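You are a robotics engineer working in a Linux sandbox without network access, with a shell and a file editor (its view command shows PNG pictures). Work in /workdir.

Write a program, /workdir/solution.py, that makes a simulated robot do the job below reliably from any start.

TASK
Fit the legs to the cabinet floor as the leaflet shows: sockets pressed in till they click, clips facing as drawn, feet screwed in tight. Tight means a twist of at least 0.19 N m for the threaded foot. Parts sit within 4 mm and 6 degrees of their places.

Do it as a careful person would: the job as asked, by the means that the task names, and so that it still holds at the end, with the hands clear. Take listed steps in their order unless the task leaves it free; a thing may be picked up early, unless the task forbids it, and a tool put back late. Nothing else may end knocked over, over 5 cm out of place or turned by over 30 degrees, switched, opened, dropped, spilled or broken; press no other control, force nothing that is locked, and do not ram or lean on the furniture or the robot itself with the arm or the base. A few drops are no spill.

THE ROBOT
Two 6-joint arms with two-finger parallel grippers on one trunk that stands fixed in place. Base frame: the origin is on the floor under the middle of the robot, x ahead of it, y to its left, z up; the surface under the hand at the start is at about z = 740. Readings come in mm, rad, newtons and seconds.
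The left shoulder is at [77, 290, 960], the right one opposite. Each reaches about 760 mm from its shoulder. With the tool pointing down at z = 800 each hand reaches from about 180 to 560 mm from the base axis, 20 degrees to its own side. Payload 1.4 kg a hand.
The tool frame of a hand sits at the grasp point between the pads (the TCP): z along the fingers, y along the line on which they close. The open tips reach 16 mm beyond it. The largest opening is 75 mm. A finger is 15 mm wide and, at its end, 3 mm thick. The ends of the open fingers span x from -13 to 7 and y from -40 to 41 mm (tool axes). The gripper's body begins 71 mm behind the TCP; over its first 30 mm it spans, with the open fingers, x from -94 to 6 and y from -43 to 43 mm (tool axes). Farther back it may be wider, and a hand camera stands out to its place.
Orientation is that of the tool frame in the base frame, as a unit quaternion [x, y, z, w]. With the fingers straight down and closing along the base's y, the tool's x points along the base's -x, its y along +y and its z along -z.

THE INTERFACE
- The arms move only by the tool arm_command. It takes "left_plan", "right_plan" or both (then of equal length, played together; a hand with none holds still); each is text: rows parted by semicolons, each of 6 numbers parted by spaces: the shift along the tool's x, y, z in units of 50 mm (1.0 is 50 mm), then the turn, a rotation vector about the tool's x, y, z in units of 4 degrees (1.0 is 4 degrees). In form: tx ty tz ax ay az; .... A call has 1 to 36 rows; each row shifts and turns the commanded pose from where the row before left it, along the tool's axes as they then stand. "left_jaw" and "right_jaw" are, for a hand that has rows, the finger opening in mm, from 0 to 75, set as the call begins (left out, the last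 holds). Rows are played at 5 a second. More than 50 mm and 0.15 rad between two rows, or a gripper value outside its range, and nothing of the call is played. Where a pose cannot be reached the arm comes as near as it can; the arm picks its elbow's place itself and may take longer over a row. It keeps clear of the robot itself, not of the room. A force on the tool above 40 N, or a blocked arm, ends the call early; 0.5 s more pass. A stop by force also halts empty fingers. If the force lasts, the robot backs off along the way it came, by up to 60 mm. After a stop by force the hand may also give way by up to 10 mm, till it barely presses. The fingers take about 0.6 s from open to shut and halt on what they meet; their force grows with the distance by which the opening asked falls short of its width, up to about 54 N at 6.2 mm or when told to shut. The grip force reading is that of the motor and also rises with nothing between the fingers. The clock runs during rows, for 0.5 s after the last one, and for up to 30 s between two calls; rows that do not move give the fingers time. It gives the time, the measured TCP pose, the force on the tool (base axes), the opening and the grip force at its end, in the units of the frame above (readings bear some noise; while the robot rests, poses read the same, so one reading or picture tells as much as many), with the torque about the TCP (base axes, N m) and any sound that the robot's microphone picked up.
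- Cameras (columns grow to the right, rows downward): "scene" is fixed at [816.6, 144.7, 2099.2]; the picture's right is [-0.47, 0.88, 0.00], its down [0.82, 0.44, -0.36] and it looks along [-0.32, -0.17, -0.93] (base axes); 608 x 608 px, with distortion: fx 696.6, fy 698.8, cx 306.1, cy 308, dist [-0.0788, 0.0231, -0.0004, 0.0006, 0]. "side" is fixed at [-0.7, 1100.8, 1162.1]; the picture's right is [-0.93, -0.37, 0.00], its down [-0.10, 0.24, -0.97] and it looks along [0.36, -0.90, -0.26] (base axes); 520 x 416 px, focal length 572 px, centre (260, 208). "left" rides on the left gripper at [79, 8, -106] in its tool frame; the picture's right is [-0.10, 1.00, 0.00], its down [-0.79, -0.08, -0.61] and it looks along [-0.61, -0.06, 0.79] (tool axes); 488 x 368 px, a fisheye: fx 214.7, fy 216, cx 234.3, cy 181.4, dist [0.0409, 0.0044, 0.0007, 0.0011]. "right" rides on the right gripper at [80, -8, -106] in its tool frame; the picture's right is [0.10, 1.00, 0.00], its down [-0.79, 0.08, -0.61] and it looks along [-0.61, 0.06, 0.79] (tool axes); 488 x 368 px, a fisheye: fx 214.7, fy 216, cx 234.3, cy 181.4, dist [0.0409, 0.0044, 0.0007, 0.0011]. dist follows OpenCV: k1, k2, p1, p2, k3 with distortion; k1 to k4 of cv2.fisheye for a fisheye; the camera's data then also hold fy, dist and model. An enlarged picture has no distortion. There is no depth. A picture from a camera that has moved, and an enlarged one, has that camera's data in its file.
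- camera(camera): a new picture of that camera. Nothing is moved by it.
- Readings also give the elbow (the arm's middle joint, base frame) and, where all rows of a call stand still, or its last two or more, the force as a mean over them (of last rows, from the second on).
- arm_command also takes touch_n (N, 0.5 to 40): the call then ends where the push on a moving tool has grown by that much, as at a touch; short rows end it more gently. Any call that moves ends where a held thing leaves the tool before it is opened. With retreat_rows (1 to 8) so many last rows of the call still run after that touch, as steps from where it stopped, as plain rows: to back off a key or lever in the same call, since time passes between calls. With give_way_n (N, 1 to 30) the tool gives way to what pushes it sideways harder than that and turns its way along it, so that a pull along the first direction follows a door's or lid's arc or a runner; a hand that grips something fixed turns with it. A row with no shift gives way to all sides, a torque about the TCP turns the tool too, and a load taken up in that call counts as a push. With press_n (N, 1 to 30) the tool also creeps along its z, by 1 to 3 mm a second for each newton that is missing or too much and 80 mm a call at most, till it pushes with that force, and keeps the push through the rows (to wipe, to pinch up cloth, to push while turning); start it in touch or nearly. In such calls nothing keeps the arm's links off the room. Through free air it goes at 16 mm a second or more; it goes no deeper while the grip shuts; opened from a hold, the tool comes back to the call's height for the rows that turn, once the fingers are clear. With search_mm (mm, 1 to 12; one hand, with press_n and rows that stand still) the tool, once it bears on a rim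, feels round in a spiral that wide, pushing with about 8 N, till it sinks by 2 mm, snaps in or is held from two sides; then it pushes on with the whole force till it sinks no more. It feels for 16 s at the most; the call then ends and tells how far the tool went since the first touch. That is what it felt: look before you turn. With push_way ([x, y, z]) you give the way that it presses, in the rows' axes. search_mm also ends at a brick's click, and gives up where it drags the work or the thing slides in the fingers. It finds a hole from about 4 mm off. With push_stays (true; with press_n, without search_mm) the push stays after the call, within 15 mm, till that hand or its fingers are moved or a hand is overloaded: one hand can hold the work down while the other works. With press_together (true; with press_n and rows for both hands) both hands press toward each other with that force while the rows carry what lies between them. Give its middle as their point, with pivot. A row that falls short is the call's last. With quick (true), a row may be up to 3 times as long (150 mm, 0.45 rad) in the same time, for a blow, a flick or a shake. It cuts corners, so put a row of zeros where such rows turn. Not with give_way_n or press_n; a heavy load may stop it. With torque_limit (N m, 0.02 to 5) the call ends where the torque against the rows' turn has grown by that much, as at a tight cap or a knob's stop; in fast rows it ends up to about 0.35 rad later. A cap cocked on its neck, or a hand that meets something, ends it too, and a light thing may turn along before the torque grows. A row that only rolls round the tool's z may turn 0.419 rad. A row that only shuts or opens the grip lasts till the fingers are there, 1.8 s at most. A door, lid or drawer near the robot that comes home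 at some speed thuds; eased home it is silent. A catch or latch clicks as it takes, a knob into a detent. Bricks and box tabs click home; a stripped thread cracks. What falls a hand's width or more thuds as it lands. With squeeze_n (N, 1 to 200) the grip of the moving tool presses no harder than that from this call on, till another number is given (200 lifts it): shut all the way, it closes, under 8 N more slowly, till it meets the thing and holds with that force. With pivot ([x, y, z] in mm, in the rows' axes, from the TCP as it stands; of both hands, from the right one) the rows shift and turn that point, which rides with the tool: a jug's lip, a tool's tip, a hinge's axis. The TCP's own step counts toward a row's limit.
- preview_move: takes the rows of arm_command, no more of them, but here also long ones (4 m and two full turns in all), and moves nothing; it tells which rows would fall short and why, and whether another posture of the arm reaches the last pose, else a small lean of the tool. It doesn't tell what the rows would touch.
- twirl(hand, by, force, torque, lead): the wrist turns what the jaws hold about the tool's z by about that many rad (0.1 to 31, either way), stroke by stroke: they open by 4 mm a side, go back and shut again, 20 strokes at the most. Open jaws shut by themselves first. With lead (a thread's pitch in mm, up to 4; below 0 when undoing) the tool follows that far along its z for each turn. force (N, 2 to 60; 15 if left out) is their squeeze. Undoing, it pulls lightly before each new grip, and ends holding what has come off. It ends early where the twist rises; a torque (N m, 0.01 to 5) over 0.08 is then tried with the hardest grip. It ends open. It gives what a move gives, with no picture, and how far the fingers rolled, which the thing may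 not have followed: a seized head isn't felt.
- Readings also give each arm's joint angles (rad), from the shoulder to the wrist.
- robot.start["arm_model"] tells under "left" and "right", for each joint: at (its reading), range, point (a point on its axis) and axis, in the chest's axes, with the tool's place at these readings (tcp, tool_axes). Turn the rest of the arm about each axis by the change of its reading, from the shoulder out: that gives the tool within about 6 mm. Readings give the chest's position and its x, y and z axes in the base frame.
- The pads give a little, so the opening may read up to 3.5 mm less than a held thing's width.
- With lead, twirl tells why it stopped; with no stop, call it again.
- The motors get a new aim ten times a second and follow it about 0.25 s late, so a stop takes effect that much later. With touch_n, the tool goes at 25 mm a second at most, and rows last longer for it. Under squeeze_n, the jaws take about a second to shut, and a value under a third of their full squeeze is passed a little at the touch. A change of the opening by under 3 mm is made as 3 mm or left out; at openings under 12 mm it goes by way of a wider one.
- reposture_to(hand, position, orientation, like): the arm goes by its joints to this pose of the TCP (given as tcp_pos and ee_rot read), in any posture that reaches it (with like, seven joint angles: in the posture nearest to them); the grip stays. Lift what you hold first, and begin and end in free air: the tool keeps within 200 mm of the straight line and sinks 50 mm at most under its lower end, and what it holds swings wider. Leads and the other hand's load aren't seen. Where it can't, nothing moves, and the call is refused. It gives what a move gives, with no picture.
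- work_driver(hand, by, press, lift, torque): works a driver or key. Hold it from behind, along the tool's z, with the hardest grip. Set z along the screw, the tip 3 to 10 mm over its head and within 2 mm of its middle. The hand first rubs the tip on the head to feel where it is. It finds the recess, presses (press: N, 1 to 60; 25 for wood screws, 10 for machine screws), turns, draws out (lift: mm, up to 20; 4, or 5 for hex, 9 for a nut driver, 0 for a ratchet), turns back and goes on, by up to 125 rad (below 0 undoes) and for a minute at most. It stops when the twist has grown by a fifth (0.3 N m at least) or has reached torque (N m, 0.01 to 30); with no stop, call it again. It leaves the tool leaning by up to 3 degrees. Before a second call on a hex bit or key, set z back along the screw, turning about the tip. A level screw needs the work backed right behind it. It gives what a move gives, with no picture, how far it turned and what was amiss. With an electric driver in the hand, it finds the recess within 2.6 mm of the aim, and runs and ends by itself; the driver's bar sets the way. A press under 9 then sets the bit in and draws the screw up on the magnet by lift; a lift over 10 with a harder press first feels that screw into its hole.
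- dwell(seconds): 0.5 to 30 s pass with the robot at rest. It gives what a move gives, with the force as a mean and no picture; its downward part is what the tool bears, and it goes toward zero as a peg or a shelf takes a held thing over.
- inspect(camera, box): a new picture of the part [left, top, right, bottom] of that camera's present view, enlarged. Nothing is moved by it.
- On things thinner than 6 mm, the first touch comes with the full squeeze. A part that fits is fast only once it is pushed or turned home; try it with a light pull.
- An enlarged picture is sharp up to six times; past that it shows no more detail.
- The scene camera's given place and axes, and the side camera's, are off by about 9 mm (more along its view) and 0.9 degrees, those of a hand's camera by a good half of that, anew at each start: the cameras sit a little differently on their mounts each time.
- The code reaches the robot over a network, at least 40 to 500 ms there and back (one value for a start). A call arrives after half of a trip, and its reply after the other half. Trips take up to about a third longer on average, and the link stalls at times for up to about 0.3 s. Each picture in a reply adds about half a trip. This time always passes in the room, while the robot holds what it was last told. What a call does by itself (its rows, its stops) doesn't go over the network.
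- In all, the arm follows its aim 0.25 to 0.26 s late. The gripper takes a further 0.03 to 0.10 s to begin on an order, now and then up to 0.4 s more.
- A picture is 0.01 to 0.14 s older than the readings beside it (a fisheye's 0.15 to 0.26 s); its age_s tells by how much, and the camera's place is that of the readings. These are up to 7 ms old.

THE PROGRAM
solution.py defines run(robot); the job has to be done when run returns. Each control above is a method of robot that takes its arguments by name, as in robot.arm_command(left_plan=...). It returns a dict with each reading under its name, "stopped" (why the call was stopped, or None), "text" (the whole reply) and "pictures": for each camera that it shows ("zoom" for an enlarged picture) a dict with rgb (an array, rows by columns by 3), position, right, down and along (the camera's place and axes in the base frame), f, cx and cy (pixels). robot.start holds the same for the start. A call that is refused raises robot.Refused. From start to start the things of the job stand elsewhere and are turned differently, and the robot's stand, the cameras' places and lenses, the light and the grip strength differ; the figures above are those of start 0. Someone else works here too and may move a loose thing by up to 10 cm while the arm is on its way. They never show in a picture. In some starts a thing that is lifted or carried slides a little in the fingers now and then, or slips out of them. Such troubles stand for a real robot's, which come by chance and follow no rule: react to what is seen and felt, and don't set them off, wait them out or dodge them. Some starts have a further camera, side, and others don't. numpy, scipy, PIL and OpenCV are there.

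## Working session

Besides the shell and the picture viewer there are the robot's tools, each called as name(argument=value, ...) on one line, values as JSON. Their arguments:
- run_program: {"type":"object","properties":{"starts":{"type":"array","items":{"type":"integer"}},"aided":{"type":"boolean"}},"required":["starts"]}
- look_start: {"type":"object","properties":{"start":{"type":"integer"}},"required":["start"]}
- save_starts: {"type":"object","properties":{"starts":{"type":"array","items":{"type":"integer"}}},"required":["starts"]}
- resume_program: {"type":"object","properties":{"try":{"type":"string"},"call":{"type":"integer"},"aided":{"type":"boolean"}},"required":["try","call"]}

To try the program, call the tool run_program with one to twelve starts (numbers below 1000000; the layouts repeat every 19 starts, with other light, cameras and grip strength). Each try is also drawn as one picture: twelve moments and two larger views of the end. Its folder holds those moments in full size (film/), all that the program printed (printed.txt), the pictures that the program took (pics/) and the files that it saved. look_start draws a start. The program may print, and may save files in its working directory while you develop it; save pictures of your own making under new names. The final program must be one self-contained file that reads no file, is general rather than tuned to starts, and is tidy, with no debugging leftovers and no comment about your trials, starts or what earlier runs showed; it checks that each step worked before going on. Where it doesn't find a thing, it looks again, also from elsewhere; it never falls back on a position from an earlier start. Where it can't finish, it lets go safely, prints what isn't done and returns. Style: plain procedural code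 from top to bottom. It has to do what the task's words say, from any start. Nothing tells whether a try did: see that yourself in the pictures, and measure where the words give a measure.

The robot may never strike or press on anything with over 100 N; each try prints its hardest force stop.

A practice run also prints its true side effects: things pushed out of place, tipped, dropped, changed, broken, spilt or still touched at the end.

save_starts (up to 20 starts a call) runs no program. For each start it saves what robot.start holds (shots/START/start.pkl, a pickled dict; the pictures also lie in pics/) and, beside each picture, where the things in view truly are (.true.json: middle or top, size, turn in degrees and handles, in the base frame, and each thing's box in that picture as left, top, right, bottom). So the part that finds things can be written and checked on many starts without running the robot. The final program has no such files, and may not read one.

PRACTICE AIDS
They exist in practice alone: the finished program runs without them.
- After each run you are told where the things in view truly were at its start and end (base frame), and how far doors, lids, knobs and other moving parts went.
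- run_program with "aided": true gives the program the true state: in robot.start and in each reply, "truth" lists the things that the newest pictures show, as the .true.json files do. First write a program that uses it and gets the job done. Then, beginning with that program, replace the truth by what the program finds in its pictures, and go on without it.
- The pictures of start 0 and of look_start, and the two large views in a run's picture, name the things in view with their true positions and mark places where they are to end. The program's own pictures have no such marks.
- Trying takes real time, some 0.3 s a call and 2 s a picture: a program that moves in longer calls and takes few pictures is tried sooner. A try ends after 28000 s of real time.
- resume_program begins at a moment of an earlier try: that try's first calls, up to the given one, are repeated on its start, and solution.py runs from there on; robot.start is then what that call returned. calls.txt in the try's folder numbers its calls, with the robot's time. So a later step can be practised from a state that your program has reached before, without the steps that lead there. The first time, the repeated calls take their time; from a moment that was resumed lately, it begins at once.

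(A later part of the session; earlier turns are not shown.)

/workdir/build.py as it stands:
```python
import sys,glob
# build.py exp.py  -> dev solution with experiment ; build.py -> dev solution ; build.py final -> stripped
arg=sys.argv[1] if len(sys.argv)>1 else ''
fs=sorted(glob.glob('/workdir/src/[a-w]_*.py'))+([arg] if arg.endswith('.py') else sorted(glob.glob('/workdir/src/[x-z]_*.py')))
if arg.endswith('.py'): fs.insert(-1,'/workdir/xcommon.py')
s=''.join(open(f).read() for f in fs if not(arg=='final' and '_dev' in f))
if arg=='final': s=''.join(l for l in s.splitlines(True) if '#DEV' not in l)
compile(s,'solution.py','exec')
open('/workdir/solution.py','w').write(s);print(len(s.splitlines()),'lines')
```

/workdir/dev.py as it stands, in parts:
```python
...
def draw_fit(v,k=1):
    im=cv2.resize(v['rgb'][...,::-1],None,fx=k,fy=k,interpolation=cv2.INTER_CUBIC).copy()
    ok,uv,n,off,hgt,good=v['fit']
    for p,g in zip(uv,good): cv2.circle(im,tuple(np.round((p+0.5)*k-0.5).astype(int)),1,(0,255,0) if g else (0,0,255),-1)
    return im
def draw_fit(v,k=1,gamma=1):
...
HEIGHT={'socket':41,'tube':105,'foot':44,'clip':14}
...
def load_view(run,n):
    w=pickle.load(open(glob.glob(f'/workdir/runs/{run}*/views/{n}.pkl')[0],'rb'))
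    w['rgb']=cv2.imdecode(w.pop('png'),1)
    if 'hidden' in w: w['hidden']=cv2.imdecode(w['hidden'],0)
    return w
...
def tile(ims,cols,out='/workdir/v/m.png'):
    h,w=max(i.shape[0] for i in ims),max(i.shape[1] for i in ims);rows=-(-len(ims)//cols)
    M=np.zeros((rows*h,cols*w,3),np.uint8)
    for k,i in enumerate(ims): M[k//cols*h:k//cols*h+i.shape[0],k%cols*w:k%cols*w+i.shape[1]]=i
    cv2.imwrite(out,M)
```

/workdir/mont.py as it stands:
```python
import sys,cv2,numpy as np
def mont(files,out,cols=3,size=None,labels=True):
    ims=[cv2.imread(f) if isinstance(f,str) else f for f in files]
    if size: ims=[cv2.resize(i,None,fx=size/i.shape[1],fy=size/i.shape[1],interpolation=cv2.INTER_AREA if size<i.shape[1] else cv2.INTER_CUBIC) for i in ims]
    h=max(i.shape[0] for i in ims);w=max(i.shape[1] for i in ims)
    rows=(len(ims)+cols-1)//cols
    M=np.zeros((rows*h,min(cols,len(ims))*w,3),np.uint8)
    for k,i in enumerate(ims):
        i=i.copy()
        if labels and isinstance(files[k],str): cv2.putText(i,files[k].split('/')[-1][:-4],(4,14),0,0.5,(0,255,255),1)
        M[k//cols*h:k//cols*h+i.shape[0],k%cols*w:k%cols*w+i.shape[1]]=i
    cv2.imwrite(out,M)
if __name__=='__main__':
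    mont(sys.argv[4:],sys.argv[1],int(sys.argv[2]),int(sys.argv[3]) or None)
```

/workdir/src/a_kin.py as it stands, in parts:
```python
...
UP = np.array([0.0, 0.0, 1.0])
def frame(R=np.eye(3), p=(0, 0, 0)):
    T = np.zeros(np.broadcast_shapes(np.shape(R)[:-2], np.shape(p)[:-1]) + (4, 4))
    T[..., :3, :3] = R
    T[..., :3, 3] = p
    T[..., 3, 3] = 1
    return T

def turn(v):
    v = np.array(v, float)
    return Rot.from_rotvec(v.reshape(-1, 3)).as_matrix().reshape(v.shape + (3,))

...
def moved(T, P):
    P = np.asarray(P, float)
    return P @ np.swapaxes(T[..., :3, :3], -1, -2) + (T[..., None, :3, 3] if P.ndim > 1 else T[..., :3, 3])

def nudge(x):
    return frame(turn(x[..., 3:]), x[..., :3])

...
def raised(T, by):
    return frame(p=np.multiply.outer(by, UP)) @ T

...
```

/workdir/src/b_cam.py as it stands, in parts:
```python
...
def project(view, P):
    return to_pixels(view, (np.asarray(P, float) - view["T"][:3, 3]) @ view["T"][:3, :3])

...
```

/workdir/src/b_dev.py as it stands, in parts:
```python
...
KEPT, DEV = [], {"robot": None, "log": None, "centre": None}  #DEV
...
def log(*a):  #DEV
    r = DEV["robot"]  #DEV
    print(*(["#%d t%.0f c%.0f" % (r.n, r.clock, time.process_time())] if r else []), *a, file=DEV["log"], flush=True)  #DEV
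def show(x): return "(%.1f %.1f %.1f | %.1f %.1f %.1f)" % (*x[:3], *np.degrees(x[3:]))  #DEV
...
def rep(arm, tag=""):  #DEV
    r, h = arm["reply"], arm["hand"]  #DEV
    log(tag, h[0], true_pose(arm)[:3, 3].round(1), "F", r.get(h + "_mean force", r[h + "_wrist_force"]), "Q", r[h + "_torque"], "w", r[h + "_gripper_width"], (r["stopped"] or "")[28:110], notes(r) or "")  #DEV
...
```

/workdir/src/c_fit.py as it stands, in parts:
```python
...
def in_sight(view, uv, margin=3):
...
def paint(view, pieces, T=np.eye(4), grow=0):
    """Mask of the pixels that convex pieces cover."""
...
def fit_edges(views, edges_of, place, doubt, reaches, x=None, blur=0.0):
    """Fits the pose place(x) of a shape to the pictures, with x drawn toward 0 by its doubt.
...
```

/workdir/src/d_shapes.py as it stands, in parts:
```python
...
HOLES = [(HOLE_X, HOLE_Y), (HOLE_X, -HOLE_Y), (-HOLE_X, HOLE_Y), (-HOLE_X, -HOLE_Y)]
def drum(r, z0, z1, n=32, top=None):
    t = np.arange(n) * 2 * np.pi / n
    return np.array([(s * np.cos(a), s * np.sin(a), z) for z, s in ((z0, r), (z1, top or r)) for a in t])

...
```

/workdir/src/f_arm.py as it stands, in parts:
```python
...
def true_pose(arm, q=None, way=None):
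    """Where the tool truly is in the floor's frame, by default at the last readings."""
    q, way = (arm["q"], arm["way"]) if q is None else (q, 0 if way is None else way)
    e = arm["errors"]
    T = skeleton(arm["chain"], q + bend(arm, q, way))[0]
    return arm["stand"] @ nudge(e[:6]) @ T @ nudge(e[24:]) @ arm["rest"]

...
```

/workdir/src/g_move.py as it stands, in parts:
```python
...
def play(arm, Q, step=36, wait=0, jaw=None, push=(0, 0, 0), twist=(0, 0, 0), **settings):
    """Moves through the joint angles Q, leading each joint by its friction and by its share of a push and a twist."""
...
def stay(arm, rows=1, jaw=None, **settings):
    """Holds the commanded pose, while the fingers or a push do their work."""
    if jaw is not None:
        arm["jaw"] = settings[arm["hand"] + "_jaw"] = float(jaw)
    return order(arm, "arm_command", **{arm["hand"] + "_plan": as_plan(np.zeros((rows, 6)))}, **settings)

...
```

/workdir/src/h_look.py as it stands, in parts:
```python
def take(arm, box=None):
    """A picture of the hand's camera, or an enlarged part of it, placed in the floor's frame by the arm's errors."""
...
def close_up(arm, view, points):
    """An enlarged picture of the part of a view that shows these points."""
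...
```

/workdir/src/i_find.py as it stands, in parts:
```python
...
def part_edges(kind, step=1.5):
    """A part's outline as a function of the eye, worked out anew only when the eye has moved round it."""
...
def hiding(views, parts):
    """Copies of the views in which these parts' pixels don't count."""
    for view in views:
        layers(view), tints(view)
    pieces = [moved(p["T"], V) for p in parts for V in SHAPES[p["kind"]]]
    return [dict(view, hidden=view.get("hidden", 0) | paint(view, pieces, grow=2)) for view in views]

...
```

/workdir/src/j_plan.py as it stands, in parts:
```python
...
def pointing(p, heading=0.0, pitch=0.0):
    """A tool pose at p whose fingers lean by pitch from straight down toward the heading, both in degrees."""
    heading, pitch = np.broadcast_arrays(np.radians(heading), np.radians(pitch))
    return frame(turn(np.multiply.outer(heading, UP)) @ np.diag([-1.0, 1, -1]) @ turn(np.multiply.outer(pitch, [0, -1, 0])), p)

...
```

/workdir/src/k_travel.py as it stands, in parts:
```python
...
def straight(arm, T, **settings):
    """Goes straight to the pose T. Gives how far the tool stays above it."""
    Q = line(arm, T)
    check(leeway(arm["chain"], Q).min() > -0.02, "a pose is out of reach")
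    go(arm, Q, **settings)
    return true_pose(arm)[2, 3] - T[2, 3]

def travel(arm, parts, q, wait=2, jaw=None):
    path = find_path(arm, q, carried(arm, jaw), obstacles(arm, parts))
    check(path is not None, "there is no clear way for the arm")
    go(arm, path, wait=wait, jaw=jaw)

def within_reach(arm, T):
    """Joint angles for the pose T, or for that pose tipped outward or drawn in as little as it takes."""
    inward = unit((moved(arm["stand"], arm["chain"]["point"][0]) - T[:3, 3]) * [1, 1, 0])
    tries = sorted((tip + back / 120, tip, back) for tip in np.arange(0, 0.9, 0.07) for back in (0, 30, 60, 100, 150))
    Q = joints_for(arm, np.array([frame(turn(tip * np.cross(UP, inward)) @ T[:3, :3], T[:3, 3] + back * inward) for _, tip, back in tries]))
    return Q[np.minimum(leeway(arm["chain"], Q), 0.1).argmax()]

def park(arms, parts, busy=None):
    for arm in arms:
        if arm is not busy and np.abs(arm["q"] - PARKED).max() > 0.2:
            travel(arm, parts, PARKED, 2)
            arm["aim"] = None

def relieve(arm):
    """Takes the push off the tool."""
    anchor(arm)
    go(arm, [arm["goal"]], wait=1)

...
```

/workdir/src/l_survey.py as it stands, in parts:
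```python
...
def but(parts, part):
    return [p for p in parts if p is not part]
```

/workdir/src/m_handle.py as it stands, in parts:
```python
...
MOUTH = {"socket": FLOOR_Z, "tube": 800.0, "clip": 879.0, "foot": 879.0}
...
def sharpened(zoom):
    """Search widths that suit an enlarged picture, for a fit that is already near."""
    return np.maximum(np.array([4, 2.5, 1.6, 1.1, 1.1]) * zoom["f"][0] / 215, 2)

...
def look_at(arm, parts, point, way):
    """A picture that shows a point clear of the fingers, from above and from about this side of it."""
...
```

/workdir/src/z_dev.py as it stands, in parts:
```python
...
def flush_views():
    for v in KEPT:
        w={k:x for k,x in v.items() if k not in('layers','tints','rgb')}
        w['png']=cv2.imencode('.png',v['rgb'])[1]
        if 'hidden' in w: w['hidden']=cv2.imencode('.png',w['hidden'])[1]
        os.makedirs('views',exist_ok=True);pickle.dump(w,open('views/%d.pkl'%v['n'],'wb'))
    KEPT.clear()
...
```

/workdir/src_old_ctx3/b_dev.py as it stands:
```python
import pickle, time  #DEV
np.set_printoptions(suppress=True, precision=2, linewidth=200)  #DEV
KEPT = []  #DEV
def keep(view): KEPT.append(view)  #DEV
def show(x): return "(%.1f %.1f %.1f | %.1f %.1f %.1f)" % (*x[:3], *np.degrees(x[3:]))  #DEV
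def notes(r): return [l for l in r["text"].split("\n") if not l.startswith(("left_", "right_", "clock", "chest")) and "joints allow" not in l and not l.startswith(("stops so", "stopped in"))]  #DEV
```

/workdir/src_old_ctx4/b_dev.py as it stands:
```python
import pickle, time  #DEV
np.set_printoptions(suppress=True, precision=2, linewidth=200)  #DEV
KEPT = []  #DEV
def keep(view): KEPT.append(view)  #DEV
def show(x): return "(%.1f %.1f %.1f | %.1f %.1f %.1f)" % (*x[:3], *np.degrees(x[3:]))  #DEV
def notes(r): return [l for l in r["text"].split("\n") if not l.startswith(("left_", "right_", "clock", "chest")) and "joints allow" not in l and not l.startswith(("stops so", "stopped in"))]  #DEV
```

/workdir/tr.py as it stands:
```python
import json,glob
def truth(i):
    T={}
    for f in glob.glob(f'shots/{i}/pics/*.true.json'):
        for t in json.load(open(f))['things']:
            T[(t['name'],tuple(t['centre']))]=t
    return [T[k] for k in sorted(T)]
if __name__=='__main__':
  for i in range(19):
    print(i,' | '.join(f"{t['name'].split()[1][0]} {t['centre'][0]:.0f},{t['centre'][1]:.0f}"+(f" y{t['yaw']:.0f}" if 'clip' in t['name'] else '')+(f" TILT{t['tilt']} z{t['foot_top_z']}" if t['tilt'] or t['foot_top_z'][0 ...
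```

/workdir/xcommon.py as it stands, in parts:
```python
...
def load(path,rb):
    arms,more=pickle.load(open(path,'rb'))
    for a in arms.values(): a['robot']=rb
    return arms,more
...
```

```bash
cd /workdir; for s in 53 38 40 43 51; do grep -h "CHECKPOINT" runs/034_start$s/log.txt | grep -E "done (8|12|16)$" | tr '\n' ';'; echo; done; sed -n '/CHECKPOINT .* done 8/,/CHECKPOINT .* done 9/p' runs/034_start40/log.txt | cut -c1-210; python3 -c "
import json;t=json.load(open('shots/14/pics/000_scene.true.json'));print(t[0] if isinstance(t,list) else list(t.items())[:2])" | cut -c1-600
```

```text
#343 t644 c72 CHECKPOINT 343 done 8;#507 t990 c100 CHECKPOINT 507 done 12;#617 t1193 c106 CHECKPOINT 617 done 16;
#278 t520 c29 CHECKPOINT 278 done 8;#444 t833 c36 CHECKPOINT 444 done 12;#578 t1070 c43 CHECKPOINT 578 done 16;
#278 t446 c29 CHECKPOINT 278 done 8;#388 t630 c34 CHECKPOINT 388 done 12;#494 t804 c40 CHECKPOINT 494 done 16;
#294 t488 c41 CHECKPOINT 294 done 8;#400 t676 c46 CHECKPOINT 400 done 12;#498 t836 c52 CHECKPOINT 498 done 16;
#322 t553 c41 CHECKPOINT 322 done 8;#430 t740 c46 CHECKPOINT 430 done 12;#533 t918 c51 CHECKPOINT 533 done 16;
#278 t446 c29 CHECKPOINT 278 done 8
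#278 t446 c29   plan 7.6
#278 t446 c29 MOVE ('clip', (85.0, 160.0), 0, 90) left [-45. 360. 759.] pitch 15 w 41.2 
#282 t455 c29   look 144/147 (1.9 -0.4 -0.1 | -0.1 0.1 0.1) (1.1 -0.3 -0.0 | -0.1 0.2 0.1)
#282 t455 c29   refit (-0.9 -0.2 -0.1 | 0.0 -0.0 0.7) 0.76
#282 t455 c29    truth refit clip [-50. 360. 759.] est-truth [ 2.2 -0.2 -0.1] tilt 0/0.0 yaw -88.0/-87.9 [752.0, 766.0]
#284 t457 c29   look 105/109 (0.7 1.0 -0.5 | 0.0 -0.2 -0.2) (0.1 0.7 -0.4 | 0.0 -0.1 -0.1)
#284 t457 c29   refit (1.2 0.2 0.2 | -0.0 0.0 -0.2) 0.74
#284 t457 c29    truth refit clip [-50. 360. 759.] est-truth [ 1.  -0.4  0.1] tilt 0/0.0 yaw -88.0/-88.1 [752.0, 766.0]
#285 t460 c29   settle 0.3 [ 3.  1.  5.  9.  3. -1.]
#286 t462 c29 down -0.1 l [-41.2 359.2 770.6] F [0.49, 0.46, 2.39] Q [-0.06, 0.06, -0.03] w 58.2  
#288 t464 c29 shut l [-41.2 359.4 770.2] F [0.93, 1.07, 5.03] Q [-0.12, 0.15, -0.04] w 39.8  
#291 t471 c29   look 221/221 (0.5 0.3 0.3 | -0.2 -0.2 -0.0) (0.1 0.3 0.3 | -0.1 -0.1 0.0)
#291 t471 c29   held (0.8 0.1 0.7 | 0.0 -0.2 -0.0) 0.2 159 186 1
#292 t471 c29   zoom (0.9 0.1 0.1 | 0.0 -0.4 -0.0) 0.0 178 197 swell -0.0
#292 t471 c29    truth held clip [-20. 204. 913.] est-truth [ 0.9 -1.4 -0.5] tilt 1/0.7 yaw -180.0/-179.6 [906.0, 920.0]
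#292 t471 c29   lean (-0.3 -0.3 0.0 | -0.2 -0.9 0.0) 98 133 top [-1.77  0.05]
#292 t471 c29    truth lean tube [ 84. 160. 827.] est-truth [ 0.  -0.2 -0.5] tilt 0/0.9 yaw -56.0 [774.0, 879.0]
#294 t475 c29   settle 1.3 [ 2.  9. 13.  6. -0. -2.]
#295 t477 c29   settle 1.0 [  2.  -9. -16. -10.   1.   2.]
#296 t477 c29   look 235/266 (1.6 -0.6 -0.9 | -0.3 -0.7 0.1) (0.3 -0.1 -0.0 | -0.1 -0.1 0.1)
#296 t477 c29    truth hover clip [ 81. 175. 891.] est-truth [ 0.3 -2.  -0.1] tilt 1/0.3 yaw 180.0/179.9 [884.0, 899.0]
#296 t477 c30   lean (-0.1 -0.0 0.0 | -0.7 -0.7 0.0) 24 24 top [-1.26  1.08]
#296 t477 c30    truth lean tube [ 84. 160. 827.] est-truth [ 0.4  0.5 -0.5] tilt 0/1.0 yaw -56.0 [774.0, 879.0]
#298 t480 c30   settle 1.1 [-1. -6.  5.  2. -3.  1.]
#299 t483 c30   settle 0.7 [  0.  -6. -23. -17.   1.   1.]
#301 t485 c30 enter -1.7 l [ 82.6 163.7 883.7] F [6.88, -5.73, 1.42] Q [0.09, 0.03, 0.08] w 39.8  
#302 t488 c30 seat -1.6 l [ 82.5 160.4 816.9] F [1.44, 0.47, 4.11] Q [0.02, 0.18, -0.09] w 39.8  
#303 t488 c30    truth seated clip [ 83. 172. 807.] est-truth [ 0.4 -2.8 -1.6] tilt 1/0.2 yaw -180.0/179.9 [800.0, 815.0]
#308 t497 c30   look 257/314 (-0.5 0.6 -0.1 | -0.2 -0.0 -0.1) (-0.5 0.5 -0.0 | -0.1 0.0 -0.1)
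#309 t497 c30   CLIP (-1.4 1.3 -0.1 | -0.5 4.4 0.5) 208 252
#309 t497 c30    truth measured clip [ 83. 173. 808.] est-truth [ 0.6 -1.9 -2. ] tilt 5/4.4 yaw -180.0/-179.6 [799.0, 817.0]
#309 t497 c30    truth DONE clip [ 83. 173. 808.] est-truth [ 2. -1. -1.] tilt 5/0.0 yaw -180.0/-180.0 [799.0, 817.0]
#309 t497 c30 CHECKPOINT 309 done 9
[('time_s', 0.0), ('things', [{'name': 'leg tube', 'centre': [392.0, 312.0, 804.0], 'size': [32.0, 32.0, 105.0], 'yaw': -91.0, 'tilt': 0, 'foot_top_z': [752.0, 857.0], 'box': [92, 284, 127, 313]}, {'name': 'leg tube', 'centre': [378.0, -367.0, 804.0], 'size': [32.0, 32.0, 105.0], 'yaw': -90.0, 'tilt': 0, 'foot_top_z': [752.0, 857.0], 'box': [459, 274, 491, 309]}, {'name': 'leg tube', 'centre': [444.0, 157.0, 804.0], 'size': [32.0, 32.0, 105.0], 'yaw': -90.0, 'tilt': 0, 'foot_top_z': [752.0, 857.0], 'box': [179, 248, 206, 284]}, {'name': 'leg tube', 'centre': [444.0, -367.0, 804.0], 'size': [32
```

```bash
cd /workdir; python3 -c "
import json;t=json.load(open('shots/14/pics/000_scene.true.json'))
seen=set()
for x in t['things']:
    if x['name'] not in seen: print(x);seen.add(x['name'])
"; grep -h "truth \(refit\|held\) clip" runs/034*/log.txt | python3 -c "
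import sys,re,numpy as np
R={'refit':[],'held':[]}
for l in sys.stdin:
    m=re.search(r'truth (\w+) clip .*est-truth \[(.*?)\].*yaw (-?[\d.]+)/',l);e=np.array(m[2].split(),float);a=np.radians(float(m[3])-90)
    R[m[1]].append((e[0]*np.cos(a)+e[1]*np.sin(a),-e[0]*np.sin(a)+e[1]*np.cos(a),e[2]))
for k,v in R.items(): print(k,len(v),np.median(v,0).round(2),np.std(v,0).round(2))
"
```

```text
{'name': 'leg tube', 'centre': [392.0, 312.0, 804.0], 'size': [32.0, 32.0, 105.0], 'yaw': -91.0, 'tilt': 0, 'foot_top_z': [752.0, 857.0], 'box': [92, 284, 127, 313]}
{'name': 'kickboard clip', 'centre': [202.0, 256.0, 759.0], 'size': [44.0, 46.0, 14.0], 'yaw': -96.0, 'tilt': 0, 'foot_top_z': [752.0, 766.0], 'box': [125, 387, 153, 414]}
{'name': 'leg socket', 'centre': [215.0, 167.0, 772.0], 'size': [56.0, 56.0, 41.0], 'yaw': -90.0, 'tilt': 0, 'foot_top_z': [752.0, 793.0], 'box': [172, 377, 203, 408]}
{'name': 'threaded foot', 'centre': [374.0, 206.0, 774.0], 'size': [56.0, 56.0, 44.0], 'yaw': -91.0, 'tilt': 0, 'foot_top_z': [752.0, 796.0], 'box': [152, 291, 184, 321]}
refit 63 [-1.4  -0.18  0.  ] [0.98 0.59 0.17]
held 35 [-0.99 -0.73 -0.3 ] [0.92 1.01 1.12]
```

```bash
cd /workdir; cp -r src src_old_ctx7; cat >> src/b_dev.py <<'EOF'
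def leg_state(hole, tag=""):  #DEV
    r = DEV["robot"]  #DEV
    if not r or not r.truth: return  #DEV
    r.camera(camera="scene")  #DEV
    near = [t for t in r.truth if np.hypot(*(np.array(t["centre"]) - DEV["centre"])[:2] - hole) < 30]  #DEV
    axis = next((np.array(t["centre"][:2]) for t in near if "socket" in t["name"]), DEV["centre"][:2] + hole)  #DEV
    log("   LEG", tag, " ".join("%s(%d %d z%d t%d y%d)" % (t["name"].split()[-1][0], *(t["centre"][:2] - axis), t["foot_top_z"][0], t["tilt"], t["yaw"]) for t in sorted(near, key=lambda t: t["centre"][2]) if "socket" not in t["name"]))  #DEV
EOF
cat > exp.py <<'EOF'
_slide_on, _let_go = slide_on, let_go
def slide_on(arm, entered, seated):
    if arm["held"]["kind"] != "clip": return _slide_on(arm, entered, seated)
    T = seated @ arm["grip"]; inward = -T[:3, 0] * [1, 1, 0]
    hole = min(HOLES, key=lambda h: np.hypot(*(T[:2, 3] - h)))
    seated = frame(p=-2.5 * inward) @ seated
    above = straight(arm, entered, step=5, wait=2)
    if above > 6: return False
    for k, (by, back) in enumerate(((4, 0), (7, 0), (7, 2), (10, 0), (6, 0))):
        if k:
            stay(arm, 1, 0, squeeze_n=25)
            straight(arm, frame(p=-1.5 * inward) @ raised(seated, 10), step=8, wait=1)
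        straight(arm, raised(seated, 5), step=8)
        above = straight(arm, frame(p=by * inward) @ raised(seated, -1.5), step=3, wait=2)
        rep(arm, "in %d %d above %.1f est %.1f" % (by, back, above - 1.5, (true_pose(arm)[:3, 3] - seated[:3, 3]) @ inward))
        leg_state(hole, "pushed")
        if back:
            straight(arm, frame(p=back * inward) @ raised(seated, -1.5), step=3, wait=2)
            leg_state(hole, "backed")
        if k == 4: break
        stay(arm, 8, 58)
        leg_state(hole, "opened")
        straight(arm, frame(p=1.5 * inward) @ seated, step=3, wait=1)
    DEV["hole"] = hole
    return above < 6
_measure = measure_clip
def measure_clip(arm, parts, clip, goal):
    leg_state(clip["hole"], "risen")
    for way in (goal[:3, 0], goal[:3, 1], -goal[:3, 1]):
        try:
            view = look_at(arm, parts, moved(goal, [15, 0, 7]), way)
            close_up(arm, view, moved(goal, drum(42, 0, 14)))
            log("   VIEWS", view["n"], clip["hole"], goal[2, 3])
        except RuntimeError as e: log("   no view", e)
    leg_state(clip["hole"], "end")
EOF
echo '{"until":12,"tmax":2200,"resume":"/workdir/runs/034_start40/ck278.pkl","start":40}' > dev.json; python3 build.py
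```

```text
1672 lines
```

resume_program(try="034_start40", call=278, aided=true)

```text
start 40: the program ran to its end; ended at 853 s after 301 calls; force stops 0; side effects: none; picture: runs/036_start40/film.png
truly, at the start (base frame, mm): leg tube middle [289.0, 279.0, 804.0], turned -124.0 degrees; leg tube middle [428.0, -417.0, 804.0], turned -90.0 degrees; leg tube middle [494.0, 107.0, 804.0], turned -90.0 degrees; leg tube middle [494.0, -417.0, 804.0], turned -90.0 degrees; kickboard clip middle [252.0, 206.0, 759.0], turned -96.0 degrees; kickboard clip middle [252.0, -515.0, 759.0], turned -92.0 degrees; kickboard clip middle [335.0, 205.0, 759.0], turned -88.0 degrees; kickboard clip middle [335.0, -516.0, 759.0], turned -84.0 degrees; leg socket middle [243.0, 133.0, 772.0], turned 88.0 degrees; threaded foot middle [413.0, 270.0, 774.0], turned -75.0 degrees; leg socket middle [265.0, -427.0, 772.0], turned -90.0 degrees; threaded foot middle [422.0, -500.0, 774.0], turned -90.0 degrees; leg socket middle [350.0, 117.0, 772.0], turned -90.0 degrees; threaded foot middle [452.0, 178.0, 774.0], turned 64.0 degrees; leg socket middle [350.0, -427.0, 772.0], turned -90.0 degrees; threaded foot middle [505.0, -500.0, 774.0], turned -90.0 degrees
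truly, at the end (base frame, mm): leg tube middle [470.0, 4.0, 827.0], turned -48.0 degrees; leg tube middle [470.0, -316.0, 826.0], turned -78.0 degrees; leg tube middle [301.0, 5.0, 826.0], turned -107.0 degrees; leg tube middle [300.0, -315.0, 827.0], turned -108.0 degrees; kickboard clip middle [301.0, 18.0, 807.0], turned 178.0 degrees; kickboard clip middle [286.0, 4.0, 823.0], turned -84.0 degrees; kickboard clip middle [470.0, 18.0, 809.0], turned 179.0 degrees; kickboard clip middle [287.0, -313.0, 808.0], turned -94.0 degrees; leg socket middle [470.0, 5.0, 780.0], turned -166.0 degrees; threaded foot middle [413.0, 270.0, 774.0], turned -75.0 degrees; leg socket middle [470.0, -315.0, 779.0], turned -43.0 degrees; threaded foot middle [422.0, -500.0, 774.0], turned -90.0 degrees; leg socket middle [300.0, 5.0, 779.0], turned -112.0 degrees; threaded foot middle [452.0, 178.0, 774.0], turned 64.0 degrees; leg socket middle [300.0, -315.0, 780.0], turned -6.0 degrees; threaded foot middle [505.0, -500.0, 774.0], turned -90.0 degrees
stopped early
```

```bash
cd /workdir; grep -E "MOVE| in [0-9]+ |LEG|VIEWS|no view|SETBACK" runs/036_start40/log.txt | sed -E 's/^#([0-9]+) t[0-9]+ c[0-9]+ +/\1 /; s/ Q \[.*//; s/ [lr] \[[^]]*\]//' | cut -c1-130
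```

```text
278 MOVE ('clip', (85.0, 160.0), 0, 90) left [-45. 360. 759.] pitch 15 w 41.2 
305 in 4 0 above -1.2 est 3.7 F [-6.11, 5.65, 0.41]
306 LEG pushed c(-1 11 z800 t0 y180) t(-1 -1 z774 t0 y-56)
308 LEG opened c(-1 11 z800 t1 y-180) t(-1 -1 z774 t0 y-56)
313 in 7 0 above 0.4 est 4.0 F [-4.86, 5.72, 1.28]
314 LEG pushed c(0 11 z800 t1 y-179) t(0 -1 z774 t1 y-54)
316 LEG opened c(-1 13 z797 t13 y-179) t(0 -1 z774 t0 y-54)
321 in 7 2 above -1.0 est 2.7 F [-7.93, 7.91, 1.13]
322 LEG pushed c(0 13 z797 t13 y-179) t(0 -1 z774 t0 y-51)
324 LEG backed c(0 13 z797 t13 y-180) t(0 -1 z774 t0 y-51)
326 LEG opened c(0 13 z797 t14 y-180) t(0 -1 z774 t0 y-51)
331 in 10 0 above -3.3 est 2.8 F [-7.81, 8.06, 0.08]
332 LEG pushed c(0 12 z796 t14 y-179) t(0 -1 z774 t1 y-45)
334 LEG opened c(1 14 z796 t13 y176) t(0 -1 z774 t0 y-45)
339 in 6 0 above -1.0 est 2.7 F [-7.99, 7.82, 1.01]
340 LEG pushed c(0 12 z797 t10 y-179) t(0 -1 z774 t0 y-48)
345 LEG risen c(0 13 z796 t16 y180) t(0 -1 z774 t0 y-48)
348 VIEWS 347 (85.0, 160.0) 800.0
351 VIEWS 350 (85.0, 160.0) 800.0
354 VIEWS 353 (85.0, 160.0) 800.0
355 LEG end c(0 13 z796 t16 y180) t(0 -1 z774 t0 y-48)
355 MOVE ('clip', (-85.0, 160.0), 0, 90) left [-129.  361.  759.] pitch 0 w 41.2 
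376 in 4 0 above 0.5 est 2.3 F [-2.66, 6.46, 1.83]
377 LEG pushed c(1 12 z800 t2 y-180) t(1 0 z774 t0 y-115)
379 LEG opened c(1 14 z796 t14 y178) t(0 0 z774 t0 y-115)
384 in 7 0 above -0.4 est 3.4 F [-3.48, 6.58, 1.48]
385 LEG pushed c(1 13 z797 t13 y179) t(1 -1 z774 t0 y-111)
387 LEG opened c(1 13 z796 t15 y177) t(0 -1 z774 t0 y-111)
392 in 7 2 above -0.7 est 2.9 F [-2.9, 6.71, 0.83]
393 LEG pushed c(1 13 z797 t13 y179) t(0 -1 z774 t0 y-110)
395 LEG backed c(1 13 z797 t14 y179) t(0 -1 z774 t0 y-110)
397 LEG opened c(1 13 z796 t15 y178) t(0 -1 z774 t0 y-110)
402 in 10 0 above -1.2 est 1.4 F [-3.01, 7.52, 0.72]
403 LEG pushed c(1 13 z798 t14 y178) t(0 -1 z774 t1 y-110)
405 LEG opened c(0 13 z796 t14 y177) t(0 -1 z774 t0 y-110)
410 in 6 0 above 0.1 est 1.2 F [-2.86, 7.24, 1.57]
411 LEG pushed c(2 13 z797 t14 y178) t(1 0 z774 t1 y-111)
416 LEG risen c(1 14 z797 t12 y175) t(0 -1 z774 t0 y-111)
419 VIEWS 418 (-85.0, 160.0) 800.0
422 VIEWS 421 (-85.0, 160.0) 800.0
425 VIEWS 424 (-85.0, 160.0) 800.0
426 LEG end c(1 14 z797 t12 y175) t(0 -1 z774 t0 y-111)
426 MOVE ('clip', (-85.0, 160.0), np.float64(14.0), 180) right [-129. -361.  759.] pitch 5 w 41.2 
454 in 4 0 above 0.4 est 3.1 F [-4.14, -3.25, 1.47]
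455 LEG pushed c(1 12 z800 t1 y176) c(-10 0 z814 t2 y-90) t(2 0 z774 t2 y-110)
457 LEG opened c(1 12 z800 t0 y176) c(-14 0 z810 t14 y-89) t(0 0 z774 t0 y-110)
462 in 7 0 above -1.6 est 3.2 F [-5.54, -4.44, 0.58]
463 LEG pushed c(1 13 z799 t3 y179) c(-12 0 z812 t13 y-88) t(2 0 z773 t3 y-109)
465 LEG opened c(1 12 z800 t0 y178) c(-14 -1 z809 t15 y-86) t(0 0 z774 t0 y-109)
470 in 7 2 above -0.1 est 2.0 F [-5.82, -5.18, 1.14]
471 LEG pushed c(1 13 z800 t0 y177) c(-12 1 z811 t12 y-88) t(2 1 z774 t3 y-107)
473 LEG backed c(1 13 z800 t2 y177) c(-12 1 z811 t12 y-89) t(1 1 z774 t2 y-107)
475 LEG opened c(1 13 z800 t0 y176) c(-14 0 z810 t14 y-90) t(0 0 z774 t0 y-107)
480 in 10 0 above -0.3 est 1.1 F [-6.04, -4.18, 1.26]
481 LEG pushed c(1 13 z799 t2 y177) c(-12 0 z811 t14 y-89) t(2 0 z774 t1 y-107)
483 LEG opened c(1 13 z800 t0 y176) c(-14 -1 z810 t13 y-87) t(0 0 z774 t0 y-107)
488 in 6 0 above -1.0 est 0.7 F [-5.93, -4.47, 0.63]
489 LEG pushed c(1 12 z800 t0 y178) c(-12 -1 z811 t13 y-86) t(1 0 z774 t1 y-107)
494 LEG risen c(1 12 z800 t0 y178) c(-14 -1 z810 t14 y-84) t(1 0 z774 t0 y-107)
497 VIEWS 496 (-85.0, 160.0) 814.0
500 VIEWS 499 (-85.0, 160.0) 814.0
503 VIEWS 502 (-85.0, 160.0) 814.0
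504 LEG end c(1 12 z800 t0 y178) c(-14 -1 z810 t14 y-84) t(1 0 z774 t0 y-107)
504 MOVE ('clip', (-85.0, -160.0), 0, 180) right [ -45. -361.  759.] pitch 0 w 41.2 
529 in 4 0 above 0.9 est 2.4 F [-5.71, -1.01, 2.12]
530 LEG pushed c(-12 1 z800 t2 y-90) t(1 1 z774 t1 y-106)
532 LEG opened c(-14 0 z796 t13 y-91) t(0 0 z774 t0 y-106)
537 in 7 0 above -0.1 est 1.8 F [-5.4, -1.07, 2.47]
538 LEG pushed c(-13 1 z797 t12 y-92) t(0 1 z774 t0 y-106)
540 LEG opened c(-13 1 z796 t12 y-93) t(0 0 z774 t0 y-106)
545 in 7 2 above -0.7 est 2.3 F [-5.17, -1.01, 1.06]
546 LEG pushed c(-13 1 z798 t9 y-92) t(0 0 z774 t0 y-107)
548 LEG backed c(-13 1 z797 t10 y-92) t(0 1 z774 t0 y-107)
550 LEG opened c(-13 1 z796 t14 y-93) t(0 0 z774 t0 y-107)
555 in 10 0 above -0.5 est 1.4 F [-6.32, -0.51, 1.86]
556 LEG pushed c(-13 2 z797 t11 y-94) t(1 0 z774 t0 y-108)
558 LEG opened c(-13 2 z797 t10 y-94) t(0 0 z774 t0 y-108)
563 in 6 0 above -0.6 est 2.0 F [-5.58, -0.05, 1.61]
564 LEG pushed c(-13 2 z797 t9 y-94) t(0 0 z774 t0 y-108)
569 LEG risen c(-13 2 z798 t9 y-94) t(0 0 z774 t0 y-108)
572 VIEWS 571 (-85.0, -160.0) 800.0
575 VIEWS 574 (-85.0, -160.0) 800.0
578 VIEWS 577 (-85.0, -160.0) 800.0
579 LEG end c(-13 2 z798 t9 y-94) t(0 0 z774 t0 y-108)
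```

```bash
cd /workdir; ls v | head -80; ls runs/001*/pics runs/002*/pics | head -40
```

```text
k1.png
k2.png
k3.png
k4.png
k5.png
m.png
m10.png
m3.png
m4.png
m5.png
m6.png
m7.png
m8.png
m9.png
scenes0.png
scenes1.png
scenes2.png
scenes3.pngls: cannot access 'runs/001*/pics': No such file or directory
ls: cannot access 'runs/002*/pics': No such file or directory
```

```bash
cd /workdir; ls runs | head -20; ls pics | head; ls runs/00*/pics | head -50 | tr '\n' ' '
```

```text
002_start14
005_start14
006_start14
007_start16
008_start16
009_start16
010_start13
011_start6
012_start6
013_start6
014_start6
015_start6
016_start6
017_start6
018_start6
019_start6
020_start6
021_start6
022_start6
023_start4ls: cannot access 'runs/00*/pics': No such file or directory
```

```bash
cd /workdir; ls runs/002_start14 runs/005_start14 | head -40; find . -name "*zoom*.png" | head -20; du -sh runs; df -h /workdir | tail -1
```

```text
runs/002_start14:
calls.txt
film.png
printed.txt
solution.py

runs/005_start14:
calls.txt
film.png
log.pkl
printed.txt
solution.py
./runs/026_start6/pics/008_zoom.png
./runs/026_start6/pics/009_zoom.png
./runs/026_start6/pics/016_zoom.png
./runs/026_start6/pics/038_zoom.png
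./runs/026_start6/pics/010_zoom.png
./runs/034_start40/pics/326_zoom.png
./runs/034_start40/pics/300_zoom.png
./runs/034_start40/pics/142_zoom.png
./runs/034_start40/pics/070_zoom.png
./runs/034_start40/pics/008_zoom.png
./runs/034_start40/pics/109_zoom.png
./runs/034_start40/pics/273_zoom.png
./runs/034_start40/pics/866_zoom.png
./runs/034_start40/pics/697_zoom.png
./runs/034_start40/pics/467_zoom.png
./runs/034_start40/pics/425_zoom.png
./runs/034_start40/pics/009_zoom.png
./runs/034_start40/pics/037_zoom.png
./runs/034_start40/pics/207_zoom.png
./runs/034_start40/pics/174_zoom.png
2.1G	runs
/dev/vda        252G  3.7G   78G   5% /
```

```bash
cd /workdir; cat > exp.py <<'EOF'
_slide_on, _work = slide_on, work
def slide_on(arm, entered, seated):
    T = seated @ arm["grip"]; inward = -T[:3, 0] * [1, 1, 0]
    hole = min(HOLES, key=lambda h: np.hypot(*(T[:2, 3] - h)))
    seated = frame(p=-2.5 * inward) @ seated
    above = straight(arm, entered, step=5, wait=2)
    if above > 6: return False
    straight(arm, raised(seated, 5), step=8)
    stay(arm, 2, 0, squeeze_n=200)
    above = straight(arm, frame(p=1 * inward) @ raised(seated, -1.5), step=3, wait=2)
    leg_state(hole, "down")
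    for push in (10, 20, 33):
        play(arm, [arm["goal"]], wait=4, push=-push * UP)
        rep(arm, "push %d" % push); leg_state(hole, "push")
    relieve(arm); leg_state(hole, "relieved")
    stay(arm, 3, 58); leg_state(hole, "opened")
    return True
def work(arms, parts, done=0):
    arm = arms[0]; park(arms, parts, arm)
    travel(arm, parts, within_reach(arm, pointing([40, 85, 1040], 0, 75)), 3, 75)
    view = take(arm)
    for y in (230, 135, 40, -60):
        for x, z in ((320, 935), (235, 825)):
            uv = project(view, np.array([x, y, z], float))
            if in_sight(view, uv, 50): take(arm, [*(uv - 48), *(uv + 48)])
    DEV["robot"].inspect(camera="scene", box=[60, 330, 400, 608])
    flush_views()
    _work(arms, parts, done)
EOF
echo '{"until":9,"tmax":2200,"resume":"/workdir/runs/034_start40/ck278.pkl","start":40}' > dev.json; python3 build.py
```

```text
1672 lines
```

resume_program(try="034_start40", call=278, aided=true)

```text
start 40: the program ran to its end; ended at 511 s after 49 calls; force stops 0; side effects: none; picture: runs/037_start40/film.png
truly, at the start (base frame, mm): leg tube middle [289.0, 279.0, 804.0], turned -124.0 degrees; leg tube middle [428.0, -417.0, 804.0], turned -90.0 degrees; leg tube middle [494.0, 107.0, 804.0], turned -90.0 degrees; leg tube middle [494.0, -417.0, 804.0], turned -90.0 degrees; kickboard clip middle [252.0, 206.0, 759.0], turned -96.0 degrees; kickboard clip middle [252.0, -515.0, 759.0], turned -92.0 degrees; kickboard clip middle [335.0, 205.0, 759.0], turned -88.0 degrees; kickboard clip middle [335.0, -516.0, 759.0], turned -84.0 degrees; leg socket middle [243.0, 133.0, 772.0], turned 88.0 degrees; threaded foot middle [413.0, 270.0, 774.0], turned -75.0 degrees; leg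 socket middle [265.0, -427.0, 772.0], turned -90.0 degrees; threaded foot middle [422.0, -500.0, 774.0], turned -90.0 degrees; leg socket middle [350.0, 117.0, 772.0], turned -90.0 degrees; threaded foot middle [452.0, 178.0, 774.0], turned 64.0 degrees; leg socket middle [350.0, -427.0, 772.0], turned -90.0 degrees; threaded foot middle [505.0, -500.0, 774.0], turned -90.0 degrees
truly, at the end (base frame, mm): leg tube middle [470.0, 5.0, 826.0], turned -59.0 degrees; leg tube middle [470.0, -316.0, 826.0], turned -78.0 degrees; leg tube middle [299.0, 5.0, 826.0], turned -115.0 degrees; leg tube middle [299.0, -316.0, 827.0], turned -108.0 degrees; kickboard clip middle [252.0, 206.0, 759.0], turned -96.0 degrees; kickboard clip middle [252.0, -515.0, 759.0], turned -92.0 degrees; kickboard clip middle [469.0, 20.0, 808.0], turned -177.0 degrees; kickboard clip middle [335.0, -516.0, 759.0], turned -84.0 degrees; leg socket middle [470.0, 5.0, 779.0], turned -166.0 degrees; threaded foot middle [413.0, 270.0, 774.0], turned -75.0 degrees; leg socket middle [470.0, -315.0, 779.0], turned -43.0 degrees; threaded foot middle [422.0, -500.0, 774.0], turned -90.0 degrees; leg socket middle [300.0, 5.0, 779.0], turned -112.0 degrees; threaded foot middle [452.0, 178.0, 774.0], turned 64.0 degrees; leg socket middle [300.0, -315.0, 780.0], turned -6.0 degrees; threaded foot middle [505.0, -500.0, 774.0], turned -90.0 degrees
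stopped early
```

```bash
cd /workdir; grep -E "push|LEG|HEARD" runs/037_start40/log.txt | cut -c1-150; ls runs/037_start40/pics | head -24 | tr '\n' ' '; python3 - <<'EOF'
import cv2,glob
from dev import tile
fs=sorted(glob.glob('/workdir/runs/037_start40/pics/*_zoom.png'))[:8]
ims=[cv2.imread(f) for f in fs];print([i.shape for i in ims])
tile([cv2.resize(i,(400,400)) for i in ims],4)
EOF
```

```text
#309 t494 c1    LEG down c(-1 15 z800 t0 y-180) t(-1 0 z774 t0 y-57)
#310 t495 c1 push 10 l [ 83.1 161.8 813.2] F [-0.9, 0.28, 11.95] Q [0.18, 0.07, -0.05] w 39.6  
#311 t495 c1    LEG push c(-1 15 z800 t0 y-180) t(-1 0 z774 t0 y-57)
#312 t497 c1 push 20 l [ 81.6 162.6 810.4] F [-0.01, -0.31, 21.83] Q [0.12, 0.1, -0.06] w 39.6  
#313 t497 c1    LEG push c(-1 15 z800 t0 y-179) t(-1 0 z774 t0 y-57)
#314 t499 c1 push 33 l [ 82.7 161.7 814.4] F [-0.97, -0.18, 28.81] Q [0.17, 0.03, 0.0] w 39.6 : the arm was blocked; the commanded pose is now the mea
#315 t499 c1    LEG push c(-1 15 z800 t0 y-179) t(-1 0 z774 t0 y-57)
#318 t500 c1    LEG relieved c(-1 15 z800 t0 y-179) t(-1 0 z774 t0 y-57)
#320 t502 c2    LEG opened c(-1 15 z799 t4 y-179) t(-1 0 z774 t0 y-57)
318_right.json 318_right.png 322_left.json 322_left.png 323_zoom.json 323_zoom.png 324_zoom.json 324_zoom.png 325_zoom.json 325_zoom.png 326_zoom.json 326_zoom.png 327_zoom.json 327_zoom.png 329_left.json 329_left.png 331_left.json 331_left.png 340_left.json 340_left.png 341_zoom.json 341_zoom.png 344_left.json 344_left.png [(488, 488, 3), (488, 488, 3), (488, 488, 3), (488, 488, 3), (608, 608, 3), (488, 488, 3), (488, 488, 3)]
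```

View /workdir/v/m.png

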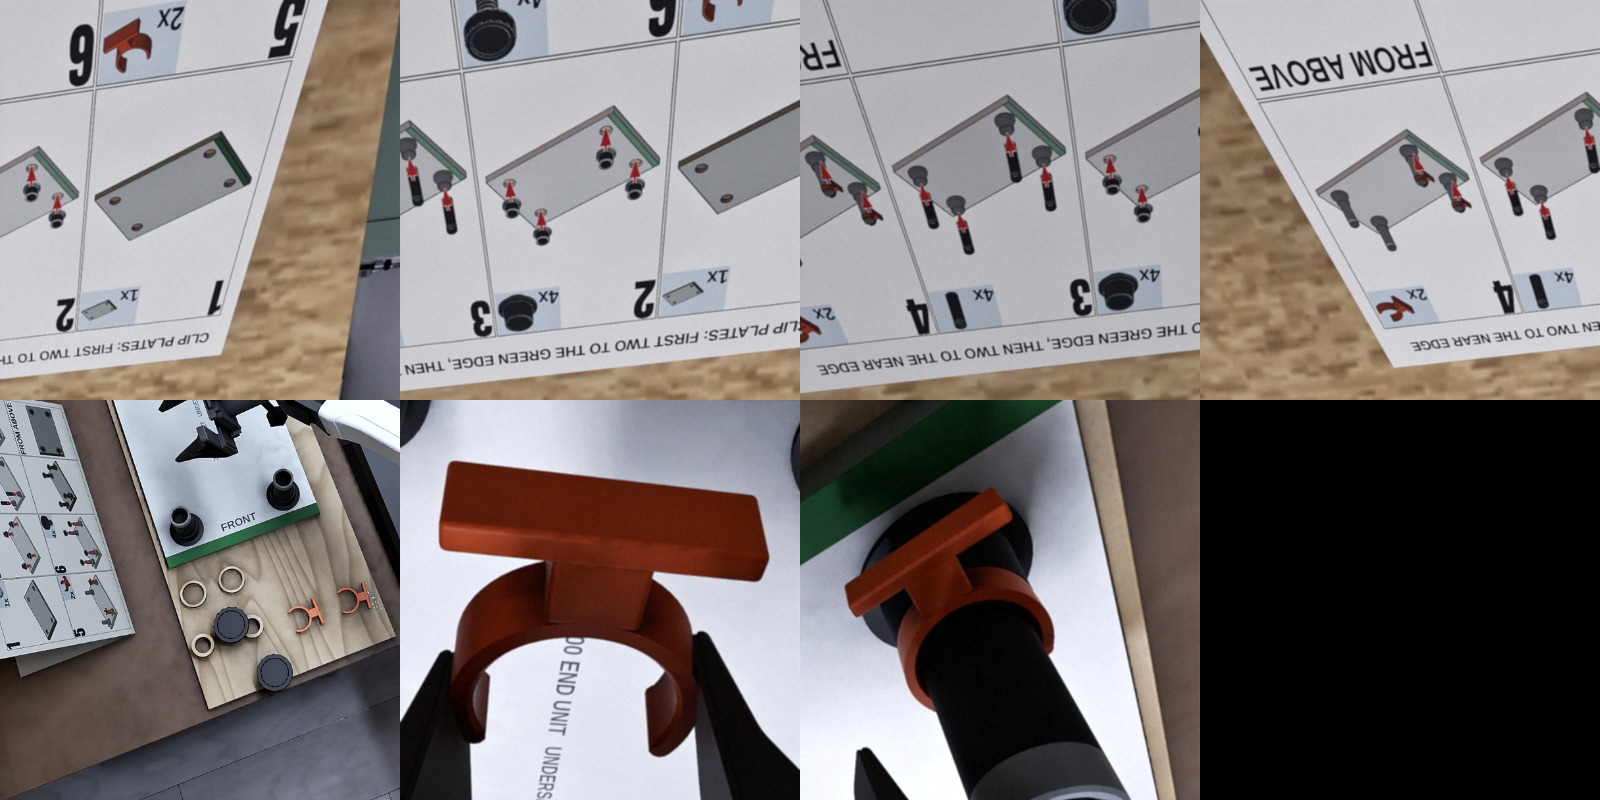

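```bash
cd /workdir
cat > an30.py <<'EOF'
from dev import *
import re
L=open('runs/036_start40/log.txt').read()
cks={}
for f in glob.glob('runs/036_start40/ck*.pkl'): cks[int(f.split('ck')[-1][:-4])]=f
for m in re.finditer(r'VIEWS (\d+) \((.*?)\) ([\d.]+)',L):
    n=int(m[1]);hole=tuple(map(float,m[2].split(',')));z=float(m[3])
    arms,parts,_,_=pickle.load(open(cks[min(k for k in cks if k>n)],'rb'))
    clip=[p for p in parts if p.get('hole')==hole and p['kind']=='clip' and p['T'][2,3]==z][0];goal=clip['T']
    view,zoom=load_view('036',n),load_view('036',n+1)
    leg = drum(16.5, goal[2, 3] + HEIGHT["clip"], MOUTH["clip"]) + [*clip["hole"], 0]
    view, zoom = (dict(v, hidden=v["hidden"] | paint(v, [leg], grow=2)) for v in hiding([view, zoom], [p for p in but(parts, clip) if p["kind"] in ("clip", "foot")]))
    edges, place = part_edges("clip", 1.0), lambda x: goal @ frame(turn(x[5] * UP)) @ nudge(np.r_[x[:5], 0])
    eye=moved(np.linalg.inv(goal),view['T'][:3,3]);out=''
    for o, tip in ((0, 0), (2, 0.24)):
        d=[2.5, 2, 4, 0.04, 0.2, 3]
        x = fit_edges([view], edges, place, d, (6, 4, 3, 2), [o, 0, tip*20, 0, tip, 0], 0.5)[0]
        x,a,b,H=fit_edges([zoom], edges, place, d, sharpened(zoom)[1:], x, 0.7)
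        out+=' %s %d/%d sd%.1f'%(show(x),a,b,np.degrees(np.linalg.inv(H)[4,4]**.5))
    print(n,eye.round(),out, re.search(r'LEG end (.*?) t\(',L[m.end():])[1][-22:])
    cv2.imwrite('v/z%d.png'%n,draw_fit(zoom,1,0.8))
EOF
python3 an30.py
```

```text
347 [140.  -2. 161.]  (-2.4 0.0 2.9 | 0.1 14.8 -0.4) 221/262 sd0.4 (-2.4 0.0 2.9 | 0.0 14.8 -0.4) 224/262 sd0.4 c(0 13 z796 t16 y180)
350 [ 20. 126. 162.]  (-0.4 0.5 6.3 | 1.0 13.7 0.1) 135/158 sd0.4 (-0.4 0.4 6.3 | 1.1 13.7 0.1) 137/159 sd0.4 c(0 13 z796 t16 y180)
353 [126. -60. 165.]  (0.7 -0.4 4.3 | -0.1 11.9 1.1) 163/237 sd0.5 (0.7 -0.4 4.3 | -0.1 11.9 1.1) 166/237 sd0.5 c(0 13 z796 t16 y180)
418 [141.   2. 164.]  (-1.4 -0.0 3.1 | 0.8 11.5 -4.8) 163/256 sd0.4 (0.0 -0.0 5.4 | 2.0 17.8 0.7) 97/271 sd1.2 c(1 14 z797 t12 y175)
421 [ 14. 127. 163.]  (0.4 0.1 5.6 | 2.4 10.6 -4.2) 125/151 sd0.4 (0.4 0.2 5.6 | 2.5 10.6 -4.2) 125/152 sd0.4 c(1 14 z797 t12 y175)
424 [ 15. -88. 186.]  (-0.2 -1.7 5.9 | -0.5 11.4 -4.5) 151/185 sd0.3 (-0.2 -1.6 5.9 | -0.5 11.4 -4.5) 152/185 sd0.3 c(1 14 z797 t12 y175)
496 [138.   1. 164.]  (0.4 -1.0 3.4 | -2.4 9.7 5.9) 112/192 sd0.5 (0.4 -1.0 3.4 | -2.4 9.7 5.9) 113/192 sd0.5 (-14 -1 z810 t14 y-84)
499 [ 13. 128. 163.]  (0.3 0.2 4.5 | 0.9 10.6 6.0) 114/134 sd0.4 (0.3 0.2 4.5 | 0.9 10.6 5.9) 114/134 sd0.4 (-14 -1 z810 t14 y-84)
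502 [  57. -117.  163.]  (1.3 1.0 0.7 | 2.0 2.4 2.9) 51/132 sd0.5 (0.3 1.7 2.6 | -0.5 13.9 5.6) 85/117 sd0.5 (-14 -1 z810 t14 y-84)
571 [107.   2. 184.]  (-1.1 -1.1 2.6 | 0.5 7.6 -4.6) 139/241 sd0.4 (-1.1 -1.1 2.6 | 0.3 7.6 -4.5) 138/242 sd0.4 c(-13 2 z798 t9 y-94)
574 [ 15.  90. 185.]  (-1.1 -0.1 5.3 | -0.3 7.2 -4.2) 137/162 sd0.4 (-1.1 -0.1 5.4 | -0.2 7.3 -4.2) 136/163 sd0.4 c(-13 2 z798 t9 y-94)
577 [ 16. -90. 186.]  (-0.6 -2.9 4.3 | -3.7 6.1 -4.5) 134/178 sd0.4 (-0.6 -3.0 4.4 | -3.6 6.1 -4.5) 134/179 sd0.4 c(-13 2 z798 t9 y-94)
```

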